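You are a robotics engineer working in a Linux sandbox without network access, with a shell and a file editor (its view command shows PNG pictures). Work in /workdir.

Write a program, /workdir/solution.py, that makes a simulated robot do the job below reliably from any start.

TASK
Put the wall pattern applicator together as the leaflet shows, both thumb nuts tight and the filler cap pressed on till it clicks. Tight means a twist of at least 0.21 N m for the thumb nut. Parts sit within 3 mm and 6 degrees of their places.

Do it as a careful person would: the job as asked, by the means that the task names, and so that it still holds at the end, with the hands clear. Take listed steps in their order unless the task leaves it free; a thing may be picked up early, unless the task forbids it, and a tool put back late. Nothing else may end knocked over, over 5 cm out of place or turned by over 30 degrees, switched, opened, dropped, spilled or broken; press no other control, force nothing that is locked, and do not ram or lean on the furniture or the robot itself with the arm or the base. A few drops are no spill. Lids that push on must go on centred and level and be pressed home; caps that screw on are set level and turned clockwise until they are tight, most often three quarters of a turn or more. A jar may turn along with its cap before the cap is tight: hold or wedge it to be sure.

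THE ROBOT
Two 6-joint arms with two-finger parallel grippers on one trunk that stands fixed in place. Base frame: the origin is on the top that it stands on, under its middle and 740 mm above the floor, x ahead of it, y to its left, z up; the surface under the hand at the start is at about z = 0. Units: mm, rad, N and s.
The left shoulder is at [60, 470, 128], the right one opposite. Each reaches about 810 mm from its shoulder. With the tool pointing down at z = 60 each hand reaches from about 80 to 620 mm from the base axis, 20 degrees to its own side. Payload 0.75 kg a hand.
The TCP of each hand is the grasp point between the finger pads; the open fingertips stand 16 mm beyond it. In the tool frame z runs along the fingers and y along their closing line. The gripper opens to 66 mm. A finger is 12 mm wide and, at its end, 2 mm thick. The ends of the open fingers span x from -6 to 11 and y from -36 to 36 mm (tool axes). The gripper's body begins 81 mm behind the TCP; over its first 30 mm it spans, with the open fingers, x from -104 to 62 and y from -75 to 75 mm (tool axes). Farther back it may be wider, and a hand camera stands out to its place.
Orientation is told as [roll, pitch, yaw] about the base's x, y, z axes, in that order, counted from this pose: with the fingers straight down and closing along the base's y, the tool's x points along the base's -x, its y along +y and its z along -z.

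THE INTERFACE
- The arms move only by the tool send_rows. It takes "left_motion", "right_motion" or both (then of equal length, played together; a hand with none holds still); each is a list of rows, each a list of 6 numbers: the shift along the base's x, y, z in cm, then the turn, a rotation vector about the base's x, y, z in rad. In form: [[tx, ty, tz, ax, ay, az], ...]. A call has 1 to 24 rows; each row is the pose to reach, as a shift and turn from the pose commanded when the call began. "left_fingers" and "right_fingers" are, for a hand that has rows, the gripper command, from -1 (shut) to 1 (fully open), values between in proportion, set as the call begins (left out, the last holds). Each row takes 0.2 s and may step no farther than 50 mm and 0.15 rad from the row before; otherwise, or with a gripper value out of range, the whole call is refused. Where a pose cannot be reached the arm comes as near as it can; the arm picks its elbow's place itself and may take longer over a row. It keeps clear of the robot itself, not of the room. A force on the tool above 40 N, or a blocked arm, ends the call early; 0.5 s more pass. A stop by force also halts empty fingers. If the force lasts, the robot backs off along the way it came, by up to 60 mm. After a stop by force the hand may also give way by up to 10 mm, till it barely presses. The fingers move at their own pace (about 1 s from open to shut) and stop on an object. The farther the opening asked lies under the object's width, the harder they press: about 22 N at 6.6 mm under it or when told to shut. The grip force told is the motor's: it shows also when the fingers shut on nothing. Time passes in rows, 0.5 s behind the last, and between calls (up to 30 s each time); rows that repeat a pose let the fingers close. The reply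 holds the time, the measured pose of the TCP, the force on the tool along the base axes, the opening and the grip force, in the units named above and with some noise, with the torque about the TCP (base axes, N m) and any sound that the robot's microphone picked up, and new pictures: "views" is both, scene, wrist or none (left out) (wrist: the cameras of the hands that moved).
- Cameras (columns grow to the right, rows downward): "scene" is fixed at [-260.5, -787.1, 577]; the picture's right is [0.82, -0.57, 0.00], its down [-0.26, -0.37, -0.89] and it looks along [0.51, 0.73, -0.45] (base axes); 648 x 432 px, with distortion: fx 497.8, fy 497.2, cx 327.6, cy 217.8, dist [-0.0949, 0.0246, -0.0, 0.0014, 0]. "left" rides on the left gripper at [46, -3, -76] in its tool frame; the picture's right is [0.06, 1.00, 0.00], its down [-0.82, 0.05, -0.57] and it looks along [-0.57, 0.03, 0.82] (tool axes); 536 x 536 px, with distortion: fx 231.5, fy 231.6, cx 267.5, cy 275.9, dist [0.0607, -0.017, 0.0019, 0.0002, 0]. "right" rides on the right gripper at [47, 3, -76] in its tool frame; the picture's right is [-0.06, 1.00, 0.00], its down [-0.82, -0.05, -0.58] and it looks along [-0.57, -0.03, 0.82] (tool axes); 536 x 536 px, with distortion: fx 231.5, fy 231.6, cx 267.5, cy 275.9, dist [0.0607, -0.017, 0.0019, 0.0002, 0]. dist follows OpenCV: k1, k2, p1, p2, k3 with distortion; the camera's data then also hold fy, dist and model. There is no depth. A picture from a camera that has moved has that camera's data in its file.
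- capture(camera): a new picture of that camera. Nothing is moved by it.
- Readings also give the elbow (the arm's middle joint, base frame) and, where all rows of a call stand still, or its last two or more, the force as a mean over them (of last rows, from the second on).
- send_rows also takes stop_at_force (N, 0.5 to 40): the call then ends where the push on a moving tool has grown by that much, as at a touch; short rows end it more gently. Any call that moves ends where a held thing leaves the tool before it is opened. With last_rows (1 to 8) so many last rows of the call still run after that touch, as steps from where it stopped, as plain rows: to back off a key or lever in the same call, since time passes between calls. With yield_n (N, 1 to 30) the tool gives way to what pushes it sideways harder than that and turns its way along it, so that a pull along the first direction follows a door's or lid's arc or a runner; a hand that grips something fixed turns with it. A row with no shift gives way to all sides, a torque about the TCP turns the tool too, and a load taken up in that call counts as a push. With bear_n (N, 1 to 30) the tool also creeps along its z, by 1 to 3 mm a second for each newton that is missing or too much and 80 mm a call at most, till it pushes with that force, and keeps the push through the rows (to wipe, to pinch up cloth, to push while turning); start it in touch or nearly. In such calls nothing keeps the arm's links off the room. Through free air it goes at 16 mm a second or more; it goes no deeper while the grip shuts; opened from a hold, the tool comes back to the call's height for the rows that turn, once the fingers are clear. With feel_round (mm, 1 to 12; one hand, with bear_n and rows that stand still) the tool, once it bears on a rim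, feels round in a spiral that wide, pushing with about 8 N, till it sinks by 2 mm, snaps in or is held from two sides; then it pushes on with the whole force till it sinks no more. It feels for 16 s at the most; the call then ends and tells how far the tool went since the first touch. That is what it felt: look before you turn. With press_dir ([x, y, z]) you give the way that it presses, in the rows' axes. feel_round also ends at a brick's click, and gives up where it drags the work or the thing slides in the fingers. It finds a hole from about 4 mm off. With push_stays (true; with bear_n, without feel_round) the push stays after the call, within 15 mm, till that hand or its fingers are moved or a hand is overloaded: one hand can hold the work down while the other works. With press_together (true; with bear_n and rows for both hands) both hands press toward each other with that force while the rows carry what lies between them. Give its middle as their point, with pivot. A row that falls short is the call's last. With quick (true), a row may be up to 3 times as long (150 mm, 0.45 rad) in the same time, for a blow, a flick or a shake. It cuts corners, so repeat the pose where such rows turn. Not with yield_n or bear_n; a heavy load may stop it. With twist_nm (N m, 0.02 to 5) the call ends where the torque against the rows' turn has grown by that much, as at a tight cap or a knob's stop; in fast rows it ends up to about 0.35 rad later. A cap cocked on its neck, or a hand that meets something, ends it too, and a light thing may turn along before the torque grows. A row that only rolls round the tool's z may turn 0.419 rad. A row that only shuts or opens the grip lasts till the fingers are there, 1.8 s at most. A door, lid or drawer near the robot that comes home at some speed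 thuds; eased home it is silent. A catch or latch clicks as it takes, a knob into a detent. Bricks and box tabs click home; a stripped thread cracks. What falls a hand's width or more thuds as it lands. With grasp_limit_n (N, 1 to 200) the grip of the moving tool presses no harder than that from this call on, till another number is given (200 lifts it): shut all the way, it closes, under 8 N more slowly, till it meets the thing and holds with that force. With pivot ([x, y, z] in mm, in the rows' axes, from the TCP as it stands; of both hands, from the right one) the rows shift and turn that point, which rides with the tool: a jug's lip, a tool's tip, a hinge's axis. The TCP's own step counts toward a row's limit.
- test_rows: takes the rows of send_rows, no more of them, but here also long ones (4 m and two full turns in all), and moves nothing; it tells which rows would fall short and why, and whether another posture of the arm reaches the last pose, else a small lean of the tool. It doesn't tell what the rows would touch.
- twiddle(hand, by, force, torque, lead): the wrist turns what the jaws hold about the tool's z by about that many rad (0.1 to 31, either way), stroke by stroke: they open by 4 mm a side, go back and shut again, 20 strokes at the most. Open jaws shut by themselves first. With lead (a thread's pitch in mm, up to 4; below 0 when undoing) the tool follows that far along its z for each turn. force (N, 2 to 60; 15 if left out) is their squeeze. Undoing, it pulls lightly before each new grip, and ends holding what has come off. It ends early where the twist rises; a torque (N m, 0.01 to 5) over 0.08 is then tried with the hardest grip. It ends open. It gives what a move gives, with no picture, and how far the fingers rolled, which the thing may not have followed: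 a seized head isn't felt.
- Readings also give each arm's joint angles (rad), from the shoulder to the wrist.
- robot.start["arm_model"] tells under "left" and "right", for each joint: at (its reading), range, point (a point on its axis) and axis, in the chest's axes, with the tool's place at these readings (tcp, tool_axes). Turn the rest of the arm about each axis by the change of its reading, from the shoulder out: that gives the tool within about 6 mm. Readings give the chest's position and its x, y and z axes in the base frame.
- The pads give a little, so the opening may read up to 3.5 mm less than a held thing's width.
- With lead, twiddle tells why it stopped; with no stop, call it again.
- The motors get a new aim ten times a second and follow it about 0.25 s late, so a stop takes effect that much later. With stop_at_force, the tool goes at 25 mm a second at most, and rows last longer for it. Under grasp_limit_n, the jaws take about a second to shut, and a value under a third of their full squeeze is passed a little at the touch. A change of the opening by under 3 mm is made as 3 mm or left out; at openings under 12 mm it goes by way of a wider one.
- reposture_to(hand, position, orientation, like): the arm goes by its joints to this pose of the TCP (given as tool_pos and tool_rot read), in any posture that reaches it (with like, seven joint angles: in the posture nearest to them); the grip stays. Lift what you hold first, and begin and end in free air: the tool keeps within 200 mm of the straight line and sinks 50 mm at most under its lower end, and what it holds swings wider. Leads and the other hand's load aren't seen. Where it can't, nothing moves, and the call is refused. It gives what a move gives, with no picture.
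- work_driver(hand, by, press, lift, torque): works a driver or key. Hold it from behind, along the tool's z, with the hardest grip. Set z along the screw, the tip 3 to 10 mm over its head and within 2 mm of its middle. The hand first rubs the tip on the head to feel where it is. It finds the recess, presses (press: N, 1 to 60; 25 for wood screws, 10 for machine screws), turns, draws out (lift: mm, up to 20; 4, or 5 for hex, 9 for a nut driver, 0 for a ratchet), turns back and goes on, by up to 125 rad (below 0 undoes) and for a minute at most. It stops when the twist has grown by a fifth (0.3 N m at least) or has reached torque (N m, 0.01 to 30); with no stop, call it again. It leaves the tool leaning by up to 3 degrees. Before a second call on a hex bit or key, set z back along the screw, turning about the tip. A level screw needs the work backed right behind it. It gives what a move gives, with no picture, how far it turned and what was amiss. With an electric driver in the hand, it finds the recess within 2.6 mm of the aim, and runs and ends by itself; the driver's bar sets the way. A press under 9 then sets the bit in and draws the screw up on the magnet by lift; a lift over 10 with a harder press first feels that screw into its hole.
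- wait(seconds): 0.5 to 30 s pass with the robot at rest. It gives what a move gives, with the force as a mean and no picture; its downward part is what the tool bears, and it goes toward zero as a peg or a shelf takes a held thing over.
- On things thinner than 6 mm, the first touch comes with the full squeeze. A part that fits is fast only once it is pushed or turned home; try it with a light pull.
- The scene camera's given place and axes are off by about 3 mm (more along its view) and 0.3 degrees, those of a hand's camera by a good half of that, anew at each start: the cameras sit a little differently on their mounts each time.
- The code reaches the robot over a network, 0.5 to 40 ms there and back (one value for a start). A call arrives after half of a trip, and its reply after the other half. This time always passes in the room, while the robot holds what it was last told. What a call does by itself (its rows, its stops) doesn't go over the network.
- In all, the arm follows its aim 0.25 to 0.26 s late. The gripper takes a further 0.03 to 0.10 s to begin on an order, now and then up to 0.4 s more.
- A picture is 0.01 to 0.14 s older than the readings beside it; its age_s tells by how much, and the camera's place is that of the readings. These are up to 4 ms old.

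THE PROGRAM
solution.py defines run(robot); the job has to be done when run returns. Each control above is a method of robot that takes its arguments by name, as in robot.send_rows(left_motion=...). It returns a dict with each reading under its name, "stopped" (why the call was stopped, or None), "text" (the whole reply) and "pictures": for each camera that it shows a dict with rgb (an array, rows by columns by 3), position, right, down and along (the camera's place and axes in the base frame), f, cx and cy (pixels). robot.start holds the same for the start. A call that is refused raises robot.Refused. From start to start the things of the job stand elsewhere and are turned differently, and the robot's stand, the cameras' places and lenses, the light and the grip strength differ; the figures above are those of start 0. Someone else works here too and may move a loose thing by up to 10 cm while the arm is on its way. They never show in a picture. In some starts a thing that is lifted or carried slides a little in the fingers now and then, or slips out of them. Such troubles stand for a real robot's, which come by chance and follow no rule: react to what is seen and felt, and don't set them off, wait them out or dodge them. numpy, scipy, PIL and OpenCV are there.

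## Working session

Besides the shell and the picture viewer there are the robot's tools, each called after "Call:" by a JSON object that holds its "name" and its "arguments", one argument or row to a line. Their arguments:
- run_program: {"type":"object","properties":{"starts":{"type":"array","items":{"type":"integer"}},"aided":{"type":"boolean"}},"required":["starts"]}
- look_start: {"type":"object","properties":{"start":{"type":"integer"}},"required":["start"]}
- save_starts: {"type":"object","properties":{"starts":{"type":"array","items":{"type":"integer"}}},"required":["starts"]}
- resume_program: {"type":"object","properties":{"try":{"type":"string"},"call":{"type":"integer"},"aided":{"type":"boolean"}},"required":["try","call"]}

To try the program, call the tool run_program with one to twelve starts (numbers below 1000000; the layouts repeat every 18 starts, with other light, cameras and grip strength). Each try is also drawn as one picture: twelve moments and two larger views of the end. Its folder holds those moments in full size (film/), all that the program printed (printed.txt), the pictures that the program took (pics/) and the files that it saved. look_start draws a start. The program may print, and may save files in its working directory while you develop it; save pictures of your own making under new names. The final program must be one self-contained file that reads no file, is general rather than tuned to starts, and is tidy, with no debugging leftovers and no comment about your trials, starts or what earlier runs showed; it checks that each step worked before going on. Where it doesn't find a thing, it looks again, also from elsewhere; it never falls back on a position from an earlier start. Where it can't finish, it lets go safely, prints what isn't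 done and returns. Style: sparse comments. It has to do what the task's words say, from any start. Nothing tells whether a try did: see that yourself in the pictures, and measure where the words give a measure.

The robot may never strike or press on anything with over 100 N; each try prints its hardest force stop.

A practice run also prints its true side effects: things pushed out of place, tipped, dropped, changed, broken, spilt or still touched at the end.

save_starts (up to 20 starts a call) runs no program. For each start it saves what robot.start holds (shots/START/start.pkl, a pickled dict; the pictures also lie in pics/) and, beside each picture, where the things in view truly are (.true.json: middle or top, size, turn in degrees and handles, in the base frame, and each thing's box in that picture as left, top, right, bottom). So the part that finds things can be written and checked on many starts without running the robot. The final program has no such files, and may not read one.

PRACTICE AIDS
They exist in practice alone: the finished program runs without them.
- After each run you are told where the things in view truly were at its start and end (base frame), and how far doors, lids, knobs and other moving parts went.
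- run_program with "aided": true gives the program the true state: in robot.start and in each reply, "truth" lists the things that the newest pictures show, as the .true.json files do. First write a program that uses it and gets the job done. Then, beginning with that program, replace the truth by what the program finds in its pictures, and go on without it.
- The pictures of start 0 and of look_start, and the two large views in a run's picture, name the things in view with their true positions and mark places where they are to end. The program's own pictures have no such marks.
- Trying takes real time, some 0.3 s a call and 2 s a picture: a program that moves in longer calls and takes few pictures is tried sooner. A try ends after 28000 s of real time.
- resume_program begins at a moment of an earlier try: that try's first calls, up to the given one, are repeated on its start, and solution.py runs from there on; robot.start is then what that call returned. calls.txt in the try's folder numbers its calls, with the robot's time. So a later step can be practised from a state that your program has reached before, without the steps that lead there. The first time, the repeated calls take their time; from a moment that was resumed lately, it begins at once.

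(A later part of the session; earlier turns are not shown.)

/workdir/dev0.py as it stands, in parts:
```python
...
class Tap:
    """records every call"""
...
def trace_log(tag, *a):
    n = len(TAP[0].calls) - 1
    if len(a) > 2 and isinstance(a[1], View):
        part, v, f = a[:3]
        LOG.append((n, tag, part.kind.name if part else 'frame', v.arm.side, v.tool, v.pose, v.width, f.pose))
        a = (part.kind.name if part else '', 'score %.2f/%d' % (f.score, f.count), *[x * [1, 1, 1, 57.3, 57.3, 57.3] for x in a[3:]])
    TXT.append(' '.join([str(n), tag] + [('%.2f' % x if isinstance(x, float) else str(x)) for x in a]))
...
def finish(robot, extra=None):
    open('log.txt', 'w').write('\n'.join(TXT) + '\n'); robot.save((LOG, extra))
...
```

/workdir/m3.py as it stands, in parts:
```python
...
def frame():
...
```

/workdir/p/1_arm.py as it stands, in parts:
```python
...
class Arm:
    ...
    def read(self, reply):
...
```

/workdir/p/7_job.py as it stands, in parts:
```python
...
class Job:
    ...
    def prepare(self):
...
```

```bash
cd /workdir && cat dev0.py dev_c.py dev_d.py state.py rl.py rp.py sh.py build.py; ls runs v | head -120
```

```text
import pickle
np.set_printoptions(precision=2, suppress=True, linewidth=170)
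class Tap:
    """records every call"""
    def __init__(s, robot):
        s.r = robot; s.start = robot.start; s.Refused = robot.Refused; s.calls = [('start', {}, s.strip(robot.start))]
    def strip(s, d):
        d = dict(d)
        if d.get('pictures'): d['pictures'] = {k: {**v, 'rgb': cv2.imencode('.png', v['rgb'])[1]} for k, v in d['pictures'].items()}
        return d
    def __getattr__(s, name):
        def f(**kw):
            r = getattr(s.r, name)(**kw); s.calls.append((name, kw, s.strip(r))); return r
        return f
    def save(s, extra=None): pickle.dump((s.calls, extra), open('log.pkl', 'wb'))
LOG = []; TAP = [None]
def trace_log(tag, *a):
    n = len(TAP[0].calls) - 1
    if len(a) > 2 and isinstance(a[1], View):
        part, v, f = a[:3]
        LOG.append((n, tag, part.kind.name if part else 'frame', v.arm.side, v.tool, v.pose, v.width, f.pose))
        a = (part.kind.name if part else '', 'score %.2f/%d' % (f.score, f.count), *[x * [1, 1, 1, 57.3, 57.3, 57.3] for x in a[3:]])
    TXT.append(' '.join([str(n), tag] + [('%.2f' % x if isinstance(x, float) else str(x)) for x in a]))
TXT = []
KINDS = {'bearing block': BLOCK, 'keeper bar': BAR, 'paint wiper': WIPER, 'thumb nut': NUT, 'filler cap': CAP, 'pattern roller': ROLLER, 'sponge roller': ROLLER, 'scoop roller': ROLLER}
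def truth_parts(truth):
    out = []
    for t in truth:
        k = KINDS.get(t['name'])
        if k:
            M = shift(*t['centre']) @ turn((t['yaw'] + 90) * DEG * Z) @ shift(z=0 if k is ROLLER else -t['size'][2] / 2)
            out.append(Part(k, M)); out[-1].name = t['name']
    return out
def truth_near(robot, point):
    T = [c[2]['truth'] for c in robot.calls if 'truth' in c[2]][-1]
    t = min(T, key=lambda t: norm(np.array(t['centre']) - point)); return (t['name'], t['centre'], t['yaw'], t['tilt'])
def finish(robot, extra=None):
    open('log.txt', 'w').write('\n'.join(TXT) + '\n'); robot.save((LOG, extra))
import traceback
def setup(robot):
    job = Job(robot); job.prepare(); job.parts = truth_parts(robot.start['truth'])
    T = [t for t in robot.start['truth'] if t['name'] == 'applicator frame'][0]
    off = job.frame[:3, 3] * [1, 1, 0] - (np.array(T['centre']) * [1, 1, 0] - [72, 0, 0]); trace_log('offset', off)
    for p in job.parts: p.pose = shift(*off) @ p.pose
    job.off = off
    return job
def reseed(job, part):
    job.arms[0].robot.capture(camera='scene')
    new = [p for p in truth_parts(TAP[0].calls[-1][2]['truth']) if p.name == part.name]
    for p in new: p.pose = shift(*job.off) @ p.pose
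    new = [p for p in new if all(norm(p.pose[:3, 3] - o.pose[:3, 3]) > 12 for o in job.parts if o is not part)]
    if new: part.pose = min(new, key=lambda p: norm(p.pose[:3, 3] - part.pose[:3, 3])).pose
def run(robot):
    robot = TAP[0] = Tap(robot)
    try:
        job = setup(robot); N = lambda n: [p for p in job.parts if p.name == n]
        blocks = sorted(N('bearing block'), key=lambda p: -p.pose[1, 3])
        todo = [(p, shift(x, s * RAIL, 44)) for p, (s, x) in zip(blocks, itertools.product((1, -1), (52, 0, -52)))]
        todo += [(N(n + ' roller')[0], shift(x, 0, 60.5)) for n, x in (('sponge', 0), ('pattern', -52), ('scoop', 52))]
        todo += [(N('paint wiper')[0], shift(SLOT, 0, 36))]
        todo += [(p, shift(0, s * RAIL, 70)) for p, s in zip(sorted(N('keeper bar'), key=lambda p: -p.pose[1, 3]), (1, -1))]
        for part, seat0 in todo:
          for attempt in range(2):
            try:
                arm, hold, seat = job.fetch(part, seat0)
                goal = job.insert(arm, seat)
                if part.kind is WIPER:
                    for k in range(3): arm.slide(-3 * Z); trace_log('more', (arm.tool() @ arm.held)[2, 3], arm.force)
                job.release(arm, hold.width + 6); part.pose = job.frame @ seat
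                v = arm.look(); trace_log('truth', truth_near(robot, part.pose[:3, 3]))
                f = fit(part.shape, goal, [v], [1, 1, 3, .03, .03, .03], blinds=moved(FRAME.solids, job.frame) + job.blinds(part)); trace_log('seen', part, v, f, log(inv(goal) @ f.pose))
                break
            except Trouble as e:
                trace_log('TROUBLE', e)
                for a in job.arms: a.grip(66); a.load = None
                reseed(job, part)
        for a in job.arms: job.park(a)
    except Exception: trace_log(traceback.format_exc())
    finally: finish(robot)
def say(arm): return [l for l in arm.text.split('\n') if not l.startswith(('left_', 'right_', 'chest', 'left j', 'right j'))]
def run(robot):
    robot = TAP[0] = Tap(robot)
    try:
        job = restore(robot); N = lambda n: [p for p in job.parts if p.name == n]
        for p, (s, x) in zip(N('bearing block'), itertools.product((1, -1), (52, 0, -52))): p.pose = job.frame @ shift(x, s * RAIL, 44)
        for n, x in (('sponge', 0), ('pattern', -52), ('scoop', 52)): N(n + ' roller')[0].pose = job.frame @ shift(x, 0, 60.5)
        N('paint wiper')[0].pose = job.frame @ shift(SLOT, 0, 40.5)
        for p, s in zip(N('keeper bar'), (1, -1)): p.pose = job.frame @ shift(0, s * RAIL, 70)
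        H = lambda: (apply(arm.tool(), at) - goal[:3, 3], arm.force, arm.width, 'q5 %.2f twist %.2f' % (arm.q[5], arm.twist), ((arm.aim() - arm.q - sag(arm.q)) * 1e3).round(0), log(arm.tool() @ inv(DOWN))[3:5], say(arm))
        def attempt(tag, f):
            try: f(); trace_log(tag, *H()); return True
            except (Trouble, robot.Refused) as e: trace_log(tag, 'STOP', e, *H()); return False
        def truth(): arm.look(); trace_log('truth', truth_near(robot, goal[:3, 3] + 8 * Z))
        for nut, s in zip(sorted(N('thumb nut'), key=lambda p: -p.pose[1, 3]), (-1, 1)):
            try:
                arm, hold, seat = job.fetch(nut, shift(STUD, s * RAIL, 80))
                goal = job.line_up(arm, seat); at = 16.6 * Z
                job.enter(arm, goal, 2)
                for k in range(2): attempt('down', lambda: arm.slide(-3 * Z))
                sg = SIDE[arm.side]
                for k in range(12):
                    ok = attempt('turn', lambda: arm.roll(2.7 - sg * arm.q[5], 0.4, twist_nm=0.15))
                    if not ok: break
                    if not k: arm.relax()
                    arm.grip(40); arm.load = None
                    arm.roll(-5.4, 0.4); arm.grip(0)
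                truth()
                for rep in range(2):
                    arm.relax(); arm.grip(40); attempt('back', lambda: arm.roll(-0.5, 0.3)); arm.grip(0); trace_log('regrip', *H())
                    for t in range(12):
                        attempt('tight', lambda: arm.send([arm.command @ turn(0.015 * Z)] * 3))
                        TXT[-1] += ' %.3f' % arm.q[5]
                    truth()
                arm.relax(); arm.grip(45); arm.load = None; arm.line(shift(z=30) @ arm.tool()); nut.pose = goal; truth()
            except Trouble as e: trace_log('TROUBLE', e); arm.grip(66); arm.load = None
            break
        try:
            cap = N('filler cap')[0]
            arm, hold, seat = job.fetch(cap, shift(*NECK, 56))
            goal = job.line_up(arm, seat)
            job.enter(arm, goal, 2)
            for k in range(2): attempt('down', lambda: arm.slide(-3 * Z))
            arm.relax(); job.release(arm, 45); truth(); cap.pose = goal
            at = np.array([3.5, 0, 16.6])
            tool = placed(outward(heading(arm, goal[:3, 3]), 20 * DEG), goal[:3, 3] + 23 * Z) @ shift(*-at)
            arm.line(shift(z=15) @ tool, opening=0); arm.align(tool, at); truth()
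            arm.slide(-7 * Z); q = arm.q.copy(); trace_log('touch', *H())
            for f in range(8, 45, 4):
                attempt('press %d' % f, lambda: arm.play([arm.aim() + arm.spring(at, -4 * Z)] * 3))
                if 'heard' in arm.text or arm.force[2] > 34: break
            arm.relax(); arm.line(shift(z=30) @ tool); arm.grip(66); truth()
        except Trouble as e: trace_log('TROUBLE', e); arm.grip(66); arm.load = None
    except Exception: trace_log(traceback.format_exc())
    finally: finish(robot)
"""python3 state.py run -> dev_state.py with calibration + start truth of that run (for resume_program)"""
from rp import *
import sys,base64
job,V,calls=prepared(sys.argv[1])
S=dict(frame=job.frame.tolist(),arms=[(a.fix.tolist(),a.mount.tolist()) for a in job.arms],truth=[t for t in calls[0][2]['truth'] if t['name'] in KINDS or t['name']=='applicator frame'])
for t in S['truth']:
    for k in list(t):
        if k not in('name','centre','yaw','size','tilt'): del t[k]
S['command']={}
for side in SIDE:
    a=Arm(Replay(calls),side);C=a.command
    for name,kw,r in calls[1:int(sys.argv[2])+1]:
        if name=='send_rows' and side+'_motion' in kw:
            row=np.array(kw[side+'_motion'][-1]);C=placed(turn(row[3:])@C,C[:3,3]+10*row[:3]);a.read(r)
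            if r['stopped']: C=a.reading
    S['command'][side]=C.tolist()
open('dev_state.py','w').write('STATE = '+repr(S)+'''
def restore(robot):
    job = Job.__new__(Job); job.robot = robot; job.frame = np.array(STATE['frame']); job.arms = []
    for side, (fix, mount) in zip(SIDE, STATE['arms']):
        a = Arm.__new__(Arm); a.robot, a.side = robot, side; a.read(robot.start); a.checks = 2; a.command = np.array(STATE['command'][side]); a.fix = np.array(fix); a.mount = np.array(mount)
        a.sightings = []; a.load = a.held = None; a.parked = False; job.arms.append(a)
    job.parts = truth_parts(STATE['truth'])
    T = [t for t in STATE['truth'] if t['name'] == 'applicator frame'][0]
    job.off = job.frame[:3, 3] * [1, 1, 0] - (np.array(T['centre']) * [1, 1, 0] - [72, 0, 0])
    for p in job.parts: p.pose = shift(*job.off) @ p.pose
    return job
''')

import pickle,cv2,numpy as np,glob
from mont import mont
np.set_printoptions(precision=2,suppress=True,linewidth=190)
def load(run):
    calls,extra=pickle.load(open(glob.glob(f'runs/{run}/log.pkl')[0],'rb'))
    for c in calls:
        for p in (c[2].get('pictures') or {}).values(): p['rgb']=cv2.imdecode(p['rgb'],1)
    return calls,extra
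def pictures(calls): return [(i,c[1]['camera'],c[2]['pictures'][c[1]['camera']]) for i,c in enumerate(calls) if c[0]=='capture']
from rl import *
import src,time,os
exec(open('dev0.py').read(),src.__dict__)
from src import *
class Replay:
    """replays a log; motion calls are matched loosely: jump to the reading before the next capture"""
    Refused=KeyError
    def __init__(s,calls): s.calls=calls[:1];s.all=calls;s.start=calls[0][2];s.n=0
    def nextcap(s): return next(n for n in range(s.n+1,len(s.all)) if s.all[n][0]=='capture')
    def send_rows(s,**kw):
        side='left' if 'left_motion' in kw else 'right';n=s.nextcap()
        return [c for c in s.all[:n] if c[0]!='capture'][-1][2]
    def capture(s,**kw):
        s.n=s.nextcap();s.calls=s.all[:s.n+1];assert s.all[s.n][1]==kw;return s.all[s.n][2]
def prepared(run):
    calls,_=load(run);r=src.TAP[0]=Replay(calls);job=Job(r);V=job.prepare();return job,V,calls
def truth_of(job,calls):
    T0=calls[0][2]['truth'];parts=truth_parts(T0);T=[t for t in T0 if t['name']=='applicator frame'][0]
    off=job.frame[:3,3]*[1,1,0]-(np.array(T['centre'])*[1,1,0]-[72,0,0])
    for p in parts: p.pose=shift(*off)@p.pose
    return parts
def later_views(job,calls,n0):
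    A={a.side:a for a in job.arms};V=[]
    for n,(name,kw,rep) in list(enumerate(calls))[n0:]:
        if name=='capture':
            a=A[kw['camera']];p=rep['pictures'][a.side];V.append(View(a,p));V[-1].n=n
        elif 't' in rep:
            for a in job.arms: a.read(rep)
    return V
"""show logged fits: python3 sh.py run n1 n2 ... [-c cols] [-r radius]"""
from rl import *
import src,sys
from src import *
KN={k.name:k.shape for k in vars(src).values() if isinstance(k,Kind)};KN['frame']=FRAME
class FA: pass
def mkview(calls,LOG,n):
    p=list(calls[n][2]['pictures'].values())[0];es=[e for e in LOG if e[0]==n]
    a=FA();a.q=np.zeros(6);a.width=es[0][6] if es else 66;T=es[0][4] if es else np.eye(4);a.tool=lambda q:T;a.mount=inv(T)@es[0][5] if es else np.eye(4)
    return View(a,p),es
def show(run,ns,r=130,cols=3,sz=600,gam=.7,plain=False,centre=None):
    calls,(LOG,_)=load(run);ims=[]
    for n in ns:
        while calls[n][0]!='capture': n-=1
        v,es=mkview(calls,LOG,n);c=np.array([268,215.]);pts=[]
        for e in es:
            p=trace(v,KN[e[2]],e[7],())[1];pts.append(p)
            if e[2]!='frame' and len(p): c=(p.min(0)+p.max(0))/2
        if centre is not None: c=np.array(centre,float)
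        sc=sz/(2*r);A=np.array([[sc,0,sz/2-c[0]*sc],[0,sc,sz/2-c[1]*sc]])
        im=cv2.warpAffine((255*(v.rgb[:,:,::-1]/255)**gam).astype('u1'),A,(sz,sz),flags=cv2.INTER_CUBIC)
        for p,col in zip(pts,[(0,0,255),(255,0,255),(255,255,0)]*5):
            for q in (p*sc+A[:,2]) if not plain else []: cv2.circle(im,tuple(np.round(q*16).astype(int)),18,col,-1,cv2.LINE_AA,4)
        ims.append(im)
    mont(ims,'v/a.png',cols,labels=[str(n) for n in ns])
if __name__=='__main__':
    import argparse;P=argparse.ArgumentParser();P.add_argument('run');P.add_argument('n',type=int,nargs='+');P.add_argument('-r',type=int,default=130);P.add_argument('-c',type=int,default=3);P.add_argument('-s',type=int,default=500);P.add_argument('-p',action='store_true')
    a=P.parse_args();show(a.run,a.n,a.r,a.c,a.s,plain=a.p)
import sys,glob
s=''.join(open(f).read() for f in sorted(glob.glob('p/*.py')))
open('src.py','w').write(s)
for f in sys.argv[1:]: s+=open(f).read()
open('solution.py','w').write(s)
compile(s,'solution.py','exec')
runs:
002_start1
003_start0
004_start0
005_start1
005_start12
005_start9
006_start0
006_start13
007_start0
007_start9
008_start0
009_start0
010_start0
011_start0
011_start3
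011_start9
012_start9
013_start0
014_start0
014_start9
015_start0
015_start10
015_start2
016_start2
017_start0
018_start0
019_start0
020_start0
021_start0

v:
011_start3.pkl
014_start9.pkl
015_start0.pkl
015_start10.pkl
015_start2.pkl
a.png
b.png
c.png
d.png
```

View /workdir/start0/pics/000_scene.png

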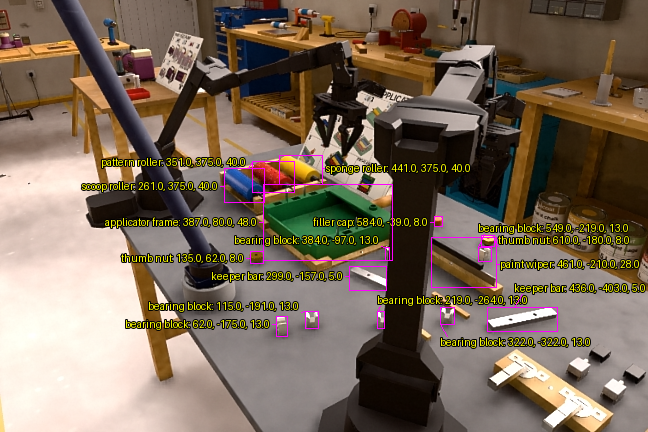

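```bash
cd /workdir && python3 - <<'E'
import re
s=open('p/7_job.py').read()
s=re.sub(r'SURVEY = .*\n','SURVEY = [(-15, 260, 0), (35, 200, 0), (85, 240, 0), (88, 410, 0), (60, 400, 0), (52, 480, 25), (30, 480, 25),\n          (25, 400, 0), (5, 440, 25)]\n',s,1)
open('p/7_job.py','w').write(s)
E
cat > dev_s.py <<'E'
def run(robot):
    robot = TAP[0] = Tap(robot)
    try:
        job = Job(robot); job.prepare(); trace_log('frame', job.frame[:3, 3], [len(a.sightings) for a in job.arms])
    except Exception: trace_log(traceback.format_exc())
    finally: finish(robot)
E
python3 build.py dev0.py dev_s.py
```

```text
<stdin>:3: DeprecationWarning: 'count' is passed as positional argument
```

Call:
{"name": "run_program", "arguments": {
  "starts": [100,101,102,103,104,105,106,107,108],
  "aided": true
}}

```text
start 100: the program ran to its end; ended at 121 s after 71 calls; force stops 0; side effects: none; picture: runs/022_start100/film.png
truly, at the start (base frame, mm): bearing block middle [105.0, -278.0, 13.0], turned 50.0 degrees; bearing block middle [163.0, 30.0, 13.0], turned -74.0 degrees; bearing block middle [351.0, -174.0, 13.0], turned 80.0 degrees; bearing block middle [329.0, -122.0, 13.0], turned -37.0 degrees; bearing block middle [245.0, -267.0, 13.0], turned -179.0 degrees; bearing block middle [272.0, -188.0, 13.0], turned -38.0 degrees; pattern roller middle [350.0, 375.0, 40.0], turned -90.0 degrees; sponge roller middle [440.0, 375.0, 40.0], turned -90.0 degrees; scoop roller middle [260.0, 375.0, 40.0], turned -90.0 degrees; keeper bar middle [389.0, -383.0, 5.0], turned 164.0 degrees; keeper bar middle [159.0, -128.0, 5.0], turned -40.0 degrees; paint wiper middle [461.0, -210.0, 28.0], turned -90.0 degrees; thumb nut middle [275.0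, -99.0, 8.0], turned -136.0 degrees; thumb nut middle [628.0, -205.0, 8.0], turned 89.0 degrees; applicator frame middle [387.0, 80.0, 48.0], turned -90.0 degrees; concealed hinge middle [283.0, -493.0, 26.0], turned -90.0 degrees
truly, at the end (base frame, mm): bearing block middle [105.0, -278.0, 13.0], turned 50.0 degrees; bearing block middle [163.0, 30.0, 13.0], turned -74.0 degrees; bearing block middle [351.0, -174.0, 13.0], turned 80.0 degrees; bearing block middle [245.0, -267.0, 13.0], turned -179.0 degrees; bearing block middle [272.0, -188.0, 13.0], turned -38.0 degrees; pattern roller middle [350.0, 375.0, 40.0], turned -90.0 degrees; sponge roller middle [440.0, 375.0, 40.0], turned -90.0 degrees; scoop roller middle [260.0, 375.0, 40.0], turned -90.0 degrees; keeper bar middle [389.0, -383.0, 5.0], turned 164.0 degrees; keeper bar middle [159.0, -128.0, 5.0], turned -40.0 degrees; paint wiper middle [461.0, -210.0, 28.0], turned -90.0 degrees; thumb nut middle [275.0, -99.0, 8.0], turned -136.0 degrees; thumb nut middle [628.0, -205.0, 8.0], turned 89.0 degrees; concealed hinge middle [283.0, -587.0, 26.0], turned -90.0 degrees; concealed hinge middle [283.0, -493.0, 26.0], turned -90.0 degrees; hinge damper middle [400.0, -540.0, 11.0], turned -90.0 degrees

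start 101: the program ran to its end; ended at 121 s after 71 calls; force stops 0; side effects: none; picture: runs/022_start101/film.png
truly, at the start (base frame, mm): bearing block middle [66.0, -117.0, 13.0], turned 105.0 degrees; bearing block middle [567.0, -101.0, 13.0], turned -112.0 degrees; bearing block middle [100.0, -294.0, 13.0], turned -92.0 degrees; bearing block middle [477.0, -85.0, 13.0], turned -16.0 degrees; bearing block middle [71.0, -238.0, 13.0], turned -75.0 degrees; bearing block middle [293.0, -146.0, 13.0], turned 11.0 degrees; pattern roller middle [301.0, 425.0, 40.0], turned -90.0 degrees; sponge roller middle [391.0, 425.0, 40.0], turned -90.0 degrees; scoop roller middle [211.0, 425.0, 40.0], turned -90.0 degrees; keeper bar middle [290.0, -230.0, 11.0], turned -53.0 degrees; keeper bar middle [266.0, -342.0, 5.0], turned -100.0 degrees; paint wiper middle [411.0, -160.0, 28.0], turned -90.0 degrees; thumb nut middle [194.0, -74.0, 8.0], turned -141.0 degrees; thumb nut middle [332.0, -31.0, 8.0], turned -133.0 degrees; filler cap middle [263.0, -87.0, 8.0], turned -73.0 degrees; applicator frame middle [337.0, 130.0, 48.0], turned -90.0 degrees
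truly, at the end (base frame, mm): bearing block middle [66.0, -117.0, 13.0], turned 105.0 degrees; bearing block middle [567.0, -101.0, 13.0], turned -112.0 degrees; bearing block middle [100.0, -294.0, 13.0], turned -92.0 degrees; bearing block middle [477.0, -85.0, 13.0], turned -16.0 degrees; bearing block middle [71.0, -238.0, 13.0], turned -75.0 degrees; bearing block middle [293.0, -146.0, 13.0], turned 11.0 degrees; pattern roller middle [301.0, 425.0, 40.0], turned -90.0 degrees; sponge roller middle [391.0, 425.0, 40.0], turned -90.0 degrees; scoop roller middle [211.0, 425.0, 40.0], turned -90.0 degrees; keeper bar middle [290.0, -230.0, 11.0], turned -53.0 degrees; keeper bar middle [266.0, -342.0, 5.0], turned -100.0 degrees; paint wiper middle [411.0, -160.0, 28.0], turned -90.0 degrees; thumb nut middle [194.0, -74.0, 8.0], turned -141.0 degrees; thumb nut middle [332.0, -31.0, 8.0], turned -133.0 degrees; filler cap middle [263.0, -87.0, 8.0], turned -73.0 degrees; concealed hinge middle [232.0, -537.0, 26.0], turned -90.0 degrees

start 102: the program ran to its end; ended at 120 s after 71 calls; force stops 0; side effects: none; picture: runs/022_start102/film.png
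truly, at the start (base frame, mm): bearing block middle [252.0, -97.0, 13.0], turned 17.0 degrees; bearing block middle [298.0, -134.0, 13.0], turned 97.0 degrees; bearing block middle [138.0, 77.0, 13.0], turned 14.0 degrees; bearing block middle [605.0, -171.0, 13.0], turned 177.0 degrees; bearing block middle [84.0, 6.0, 13.0], turned -38.0 degrees; bearing block middle [123.0, -78.0, 13.0], turned -67.0 degrees; pattern roller middle [350.0, 375.0, 40.0], turned -90.0 degrees; sponge roller middle [440.0, 375.0, 40.0], turned -90.0 degrees; scoop roller middle [260.0, 375.0, 40.0], turned -90.0 degrees; keeper bar middle [230.0, -232.0, 5.0], turned 99.0 degrees; keeper bar middle [215.0, -335.0, 10.0], turned -98.0 degrees; paint wiper middle [461.0, -210.0, 28.0], turned -90.0 degrees; thumb nut middle [219.0, -154.0, 8.0], turned -42.0 degrees; thumb nut middle [329.0, -361.0, 8.0], turned -123.0 degrees; filler cap middle [359.0, -127.0, 8.0], turned -159.0 degrees; applicator frame middle [387.0, 80.0, 48.0], turned -90.0 degrees
truly, at the end (base frame, mm): bearing block middle [252.0, -97.0, 13.0], turned 17.0 degrees; bearing block middle [298.0, -134.0, 13.0], turned 97.0 degrees; bearing block middle [138.0, 77.0, 13.0], turned 14.0 degrees; bearing block middle [605.0, -171.0, 13.0], turned 177.0 degrees; bearing block middle [84.0, 6.0, 13.0], turned -38.0 degrees; bearing block middle [123.0, -78.0, 13.0], turned -67.0 degrees; pattern roller middle [350.0, 375.0, 40.0], turned -90.0 degrees; sponge roller middle [440.0, 375.0, 40.0], turned -90.0 degrees; scoop roller middle [260.0, 375.0, 40.0], turned -90.0 degrees; keeper bar middle [230.0, -232.0, 5.0], turned 99.0 degrees; keeper bar middle [215.0, -335.0, 10.0], turned -98.0 degrees; paint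 wiper middle [461.0, -210.0, 28.0], turned -90.0 degrees; thumb nut middle [219.0, -154.0, 8.0], turned -42.0 degrees; thumb nut middle [329.0, -361.0, 8.0], turned -123.0 degrees; filler cap middle [359.0, -127.0, 8.0], turned -159.0 degrees; concealed hinge middle [283.0, -587.0, 26.0], turned -90.0 degrees

start 103: the program ran to its end; ended at 122 s after 71 calls; force stops 0; side effects: none; picture: runs/022_start103/film.png
truly, at the start (base frame, mm): bearing block middle [173.0, 83.0, 13.0], turned 30.0 degrees; bearing block middle [121.0, 85.0, 13.0], turned 72.0 degrees; bearing block middle [522.0, -156.0, 13.0], turned 121.0 degrees; bearing block middle [277.0, -421.0, 13.0], turned -63.0 degrees; bearing block middle [352.0, -395.0, 13.0], turned 37.0 degrees; bearing block middle [170.0, -323.0, 13.0], turned 50.0 degrees; pattern roller middle [350.0, 375.0, 40.0], turned -90.0 degrees; sponge roller middle [440.0, 375.0, 40.0], turned -90.0 degrees; scoop roller middle [260.0, 375.0, 40.0], turned -90.0 degrees; keeper bar middle [183.0, -187.0, 5.0], turned -60.0 degrees; keeper bar middle [284.0, -316.0, 5.0], turned 175.0 degrees; paint wiper middle [399.0, -183.0, 5.0], turned 83.0 degrees; thumb nut middle [326.0, -199.0, 8.0], turned 179.0 degrees; thumb nut middle [609.0, -170.0, 8.0], turned -86.0 degrees; filler cap middle [444.0, -378.0, 8.0], turned 49.0 degrees; applicator frame middle [387.0, 80.0, 48.0], turned -90.0 degrees
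truly, at the end (base frame, mm): bearing block middle [173.0, 83.0, 13.0], turned 30.0 degrees; bearing block middle [121.0, 85.0, 13.0], turned 72.0 degrees; bearing block middle [522.0, -156.0, 13.0], turned 121.0 degrees; bearing block middle [277.0, -421.0, 13.0], turned -63.0 degrees; bearing block middle [352.0, -395.0, 13.0], turned 37.0 degrees; bearing block middle [170.0, -323.0, 13.0], turned 50.0 degrees; pattern roller middle [350.0, 375.0, 40.0], turned -90.0 degrees; sponge roller middle [440.0, 375.0, 40.0], turned -90.0 degrees; scoop roller middle [260.0, 375.0, 40.0], turned -90.0 degrees; keeper bar middle [183.0, -187.0, 5.0], turned -60.0 degrees; keeper bar middle [284.0, -316.0, 5.0], turned 175.0 degrees; paint wiper middle [399.0, -183.0, 5.0], turned 83.0 degrees; thumb nut middle [326.0, -199.0, 8.0], turned 179.0 degrees; thumb nut middle [609.0, -170.0, 8.0], turned -86.0 degrees; filler cap middle [444.0, -378.0, 8.0], turned 49.0 degrees; concealed hinge middle [283.0, -587.0, 26.0], turned -90.0 degrees

start 104: the program ran to its end; ended at 118 s after 71 calls; force stops 0; side effects: none; picture: runs/022_start104/film.png
truly, at the start (base frame, mm): bearing block middle [130.0, -15.0, 13.0], turned 92.0 degrees; bearing block middle [179.0, -215.0, 13.0], turned 106.0 degrees; bearing block middle [182.0, -116.0, 13.0], turned 71.0 degrees; bearing block middle [235.0, -372.0, 13.0], turned -179.0 degrees; bearing block middle [319.0, -158.0, 13.0], turned -175.0 degrees; bearing block middle [196.0, -318.0, 13.0], turned 169.0 degrees; pattern roller middle [351.0, 375.0, 40.0], turned -90.0 degrees; sponge roller middle [441.0, 375.0, 40.0], turned -90.0 degrees; scoop roller middle [261.0, 375.0, 40.0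], turned -90.0 degrees; keeper bar middle [373.0, -377.0, 9.0], turned 175.0 degrees; keeper bar middle [607.0, -205.0, 5.0], turned 171.0 degrees; paint wiper middle [461.0, -210.0, 28.0], turned -90.0 degrees; filler cap middle [313.0, -217.0, 8.0], turned -106.0 degrees; concealed hinge middle [282.0, -493.0, 26.0], turned -90.0 degrees; hinge damper middle [400.0, -540.0, 11.0], turned -90.0 degrees; arm cover middle [465.0, -540.0, 7.0], turned -90.0 degrees
truly, at the end (base frame, mm): bearing block middle [130.0, -15.0, 13.0], turned 92.0 degrees; bearing block middle [179.0, -215.0, 13.0], turned 106.0 degrees; bearing block middle [182.0, -116.0, 13.0], turned 71.0 degrees; bearing block middle [235.0, -372.0, 13.0], turned -179.0 degrees; bearing block middle [319.0, -158.0, 13.0], turned -175.0 degrees; bearing block middle [196.0, -318.0, 13.0], turned 169.0 degrees; pattern roller middle [351.0, 375.0, 40.0], turned -90.0 degrees; sponge roller middle [441.0, 375.0, 40.0], turned -90.0 degrees; scoop roller middle [261.0, 375.0, 40.0], turned -90.0 degrees; keeper bar middle [373.0, -377.0, 9.0], turned 175.0 degrees; keeper bar middle [607.0, -205.0, 5.0], turned 171.0 degrees; paint wiper middle [461.0, -210.0, 28.0], turned -90.0 degrees; filler cap middle [313.0, -217.0, 8.0], turned -106.0 degrees; concealed hinge middle [282.0, -587.0, 26.0], turned -90.0 degrees; concealed hinge middle [282.0, -493.0, 26.0], turned -90.0 degrees; hinge damper middle [400.0, -540.0, 11.0], turned -90.0 degrees

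start 105: the program ran to its end; ended at 122 s after 71 calls; force stops 0; side effects: none; picture: runs/022_start105/film.png
truly, at the start (base frame, mm): bearing block middle [554.0, -106.0, 13.0], turned -49.0 degrees; bearing block middle [142.0, 112.0, 13.0], turned 179.0 degrees; bearing block middle [391.0, -207.0, 13.0], turned 109.0 degrees; bearing block middle [377.0, -454.0, 13.0], turned -135.0 degrees; bearing block middle [328.0, -90.0, 13.0], turned -56.0 degrees; bearing block middle [454.0, -68.0, 13.0], turned 44.0 degrees; pattern roller middle [351.0, 375.0, 40.0], turned -90.0 degrees; sponge roller middle [441.0, 375.0, 40.0], turned -90.0 degrees; scoop roller middle [261.0, 375.0, 40.0], turned -90.0 degrees; keeper bar middle [381.0, -395.0, 5.0], turned 78.0 degrees; keeper bar middle [143.0, -325.0, 5.0], turned -134.0 degrees; paint wiper middle [461.0, -210.0, 28.0], turned -90.0 degrees; thumb nut middle [105.0, 12.0, 8.0], turned 90.0 degrees; thumb nut middle [260.0, -83.0, 8.0], turned -172.0 degrees; filler cap middle [383.0, -151.0, 8.0], turned -28.0 degrees; applicator frame middle [387.0, 80.0, 48.0], turned -90.0 degrees
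truly, at the end (base frame, mm): bearing block middle [554.0, -106.0, 13.0], turned -49.0 degrees; bearing block middle [142.0, 112.0, 13.0], turned 179.0 degrees; bearing block middle [391.0, -207.0, 13.0], turned 109.0 degrees; bearing block middle [377.0, -454.0, 13.0], turned -135.0 degrees; bearing block middle [328.0, -90.0, 13.0], turned -56.0 degrees; bearing block middle [454.0, -68.0, 13.0], turned 44.0 degrees; pattern roller middle [351.0, 375.0, 40.0], turned -90.0 degrees; sponge roller middle [441.0, 375.0, 40.0], turned -90.0 degrees; scoop roller middle [261.0, 375.0, 40.0], turned -90.0 degrees; keeper bar middle [381.0, -395.0, 5.0], turned 78.0 degrees; keeper bar middle [143.0, -325.0, 5.0], turned -134.0 degrees; paint wiper middle [461.0, -210.0, 28.0], turned -90.0 degrees; thumb nut middle [105.0, 12.0, 8.0], turned 90.0 degrees; thumb nut middle [260.0, -83.0, 8.0], turned -172.0 degrees; filler cap middle [383.0, -151.0, 8.0], turned -28.0 degrees; concealed hinge middle [282.0, -587.0, 26.0], turned -90.0 degrees

start 106: the program ran to its end; ended at 120 s after 71 calls; force stops 0; side effects: none; picture: runs/022_start106/film.png
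truly, at the start (base frame, mm): bearing block middle [299.0, 8.0, 13.0], turned 150.0 degrees; bearing block middle [168.0, 60.0, 13.0], turned -117.0 degrees; bearing block middle [157.0, 230.0, 13.0], turned 78.0 degrees; bearing block middle [413.0, 2.0, 13.0], turned -68.0 degrees; bearing block middle [593.0, -30.0, 13.0], turned -84.0 degrees; pattern roller middle [350.0, 475.0, 40.0], turned -90.0 degrees; sponge roller middle [440.0, 475.0, 40.0], turned -90.0 degrees; scoop roller middle [260.0, 475.0, 40.0], turned -90.0 degrees; keeper bar middle [311.0, -165.0, 13.0], turned 94.0 degrees; keeper bar middle [308.0, -237.0, 13.0], turned -87.0 degrees; paint wiper middle [225.0, -301.0, 5.0], turned 180.0 degrees; thumb nut middle [363.0, -82.0, 8.0], turned 166.0 degrees; thumb nut middle [177.0, 6.0, 8.0], turned -46.0 degrees; filler cap middle [681.0, 34.0, 8.0], turned 28.0 degrees; applicator frame middle [387.0, 180.0, 48.0], turned -90.0 degrees; concealed hinge middle [283.0, -393.0, 26.0], turned -90.0 degrees
truly, at the end (base frame, mm): bearing block middle [299.0, 8.0, 13.0], turned 150.0 degrees; bearing block middle [168.0, 60.0, 13.0], turned -117.0 degrees; bearing block middle [157.0, 230.0, 13.0], turned 78.0 degrees; bearing block middle [593.0, -30.0, 13.0], turned -84.0 degrees; pattern roller middle [350.0, 475.0, 40.0], turned -90.0 degrees; sponge roller middle [440.0, 475.0, 40.0], turned -90.0 degrees; scoop roller middle [260.0, 475.0, 40.0], turned -90.0 degrees; keeper bar middle [311.0, -165.0, 13.0], turned 94.0 degrees; keeper bar middle [308.0, -237.0, 13.0], turned -87.0 degrees; paint wiper middle [225.0, -301.0, 5.0], turned 180.0 degrees; thumb nut middle [363.0, -82.0, 8.0], turned 166.0 degrees; thumb nut middle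 [177.0, 6.0, 8.0], turned -46.0 degrees; filler cap middle [681.0, 34.0, 8.0], turned 28.0 degrees; concealed hinge middle [283.0, -487.0, 26.0], turned -90.0 degrees; hinge damper middle [400.0, -500.0, 11.0], turned -90.0 degrees; concealed hinge middle [283.0, -393.0, 26.0], turned -90.0 degrees

start 107: the program ran to its end; ended at 120 s after 71 calls; force stops 0; side effects: none; picture: runs/022_start107/film.png
truly, at the start (base frame, mm): bearing block middle [183.0, -193.0, 13.0], turned -128.0 degrees; bearing block middle [522.0, -330.0, 13.0], turned -152.0 degrees; bearing block middle [341.0, -231.0, 13.0], turned 67.0 degrees; bearing block middle [551.0, -271.0, 13.0], turned 150.0 degrees; bearing block middle [148.0, -70.0, 13.0], turned 20.0 degrees; bearing block middle [324.0, -492.0, 13.0], turned 148.0 degrees; pattern roller middle [351.0, 275.0, 40.0], turned -90.0 degrees; sponge roller middle [441.0, 275.0, 40.0], turned -90.0 degrees; scoop roller middle [261.0, 275.0, 40.0], turned -90.0 degrees; keeper bar middle [110.0, -269.0, 5.0], turned 26.0 degrees; keeper bar middle [280.0, -363.0, 12.0], turned -73.0 degrees; paint wiper middle [461.0, -310.0, 28.0], turned -90.0 degrees; thumb nut middle [603.0, -245.0, 8.0], turned 30.0 degrees; thumb nut middle [618.0, -175.0, 8.0], turned 65.0 degrees; filler cap middle [158.0, -141.0, 8.0], turned 146.0 degrees; applicator frame middle [387.0, -20.0, 48.0], turned -90.0 degrees
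truly, at the end (base frame, mm): bearing block middle [183.0, -193.0, 13.0], turned -128.0 degrees; bearing block middle [522.0, -330.0, 13.0], turned -152.0 degrees; bearing block middle [341.0, -231.0, 13.0], turned 67.0 degrees; bearing block middle [148.0, -70.0, 13.0], turned 20.0 degrees; bearing block middle [324.0, -492.0, 13.0], turned 148.0 degrees; pattern roller middle [351.0, 275.0, 40.0], turned -90.0 degrees; sponge roller middle [441.0, 275.0, 40.0], turned -90.0 degrees; scoop roller middle [261.0, 275.0, 40.0], turned -90.0 degrees; keeper bar middle [110.0, -269.0, 5.0], turned 26.0 degrees; keeper bar middle [280.0, -363.0, 12.0], turned -73.0 degrees; paint wiper middle [461.0, -310.0, 28.0], turned -90.0 degrees; filler cap middle [158.0, -141.0, 8.0], turned 146.0 degrees; concealed hinge middle [282.0, -593.0, 26.0], turned -90.0 degrees; concealed hinge middle [282.0, -687.0, 26.0], turned -90.0 degrees; hinge damper middle [400.0, -640.0, 11.0], turned -90.0 degrees; hinge damper middle [400.0, -700.0, 11.0], turned -90.0 degrees

start 108: the program ran to its end; ended at 121 s after 71 calls; force stops 0; side effects: none; picture: runs/022_start108/film.png
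truly, at the start (base frame, mm): bearing block middle [219.0, -263.0, 13.0], turned 48.0 degrees; bearing block middle [549.0, -219.0, 13.0], turned -92.0 degrees; bearing block middle [115.0, -191.0, 13.0], turned -117.0 degrees; bearing block middle [62.0, -175.0, 13.0], turned -22.0 degrees; bearing block middle [322.0, -322.0, 13.0], turned -143.0 degrees; bearing block middle [384.0, -96.0, 13.0], turned -116.0 degrees; pattern roller middle [350.0, 375.0, 40.0], turned -90.0 degrees; sponge roller middle [440.0, 375.0, 40.0], turned -90.0 degrees; scoop roller middle [260.0, 375.0, 40.0], turned -90.0 degrees; keeper bar middle [436.0, -403.0, 5.0], turned 70.0 degrees; keeper bar middle [299.0, -157.0, 5.0], turned -165.0 degrees; paint wiper middle [461.0, -210.0, 28.0], turned -90.0 degrees; thumb nut middle [610.0, -179.0, 8.0], turned 58.0 degrees; thumb nut middle [135.0, 62.0, 8.0], turned 88.0 degrees; filler cap middle [584.0, -38.0, 8.0], turned -50.0 degrees; applicator frame middle [387.0, 80.0, 48.0], turned -90.0 degrees
truly, at the end (base frame, mm): bearing block middle [219.0, -263.0, 13.0], turned 48.0 degrees; bearing block middle [549.0, -219.0, 13.0], turned -92.0 degrees; bearing block middle [115.0, -191.0, 13.0], turned -117.0 degrees; bearing block middle [62.0, -175.0, 13.0], turned -22.0 degrees; bearing block middle [322.0, -322.0, 13.0], turned -143.0 degrees; bearing block middle [384.0, -96.0, 13.0], turned -116.0 degrees; pattern roller middle [350.0, 375.0, 40.0], turned -90.0 degrees; sponge roller middle [440.0, 375.0, 40.0], turned -90.0 degrees; scoop roller middle [260.0, 375.0, 40.0], turned -90.0 degrees; keeper bar middle [436.0, -403.0, 5.0], turned 70.0 degrees; keeper bar middle [299.0, -157.0, 5.0], turned -165.0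 degrees; paint wiper middle [461.0, -210.0, 28.0], turned -90.0 degrees; thumb nut middle [610.0, -179.0, 8.0], turned 58.0 degrees; thumb nut middle [135.0, 62.0, 8.0], turned 88.0 degrees; concealed hinge middle [283.0, -587.0, 26.0], turned -90.0 degrees; concealed hinge middle [283.0, -493.0, 26.0], turned -90.0 degrees
```

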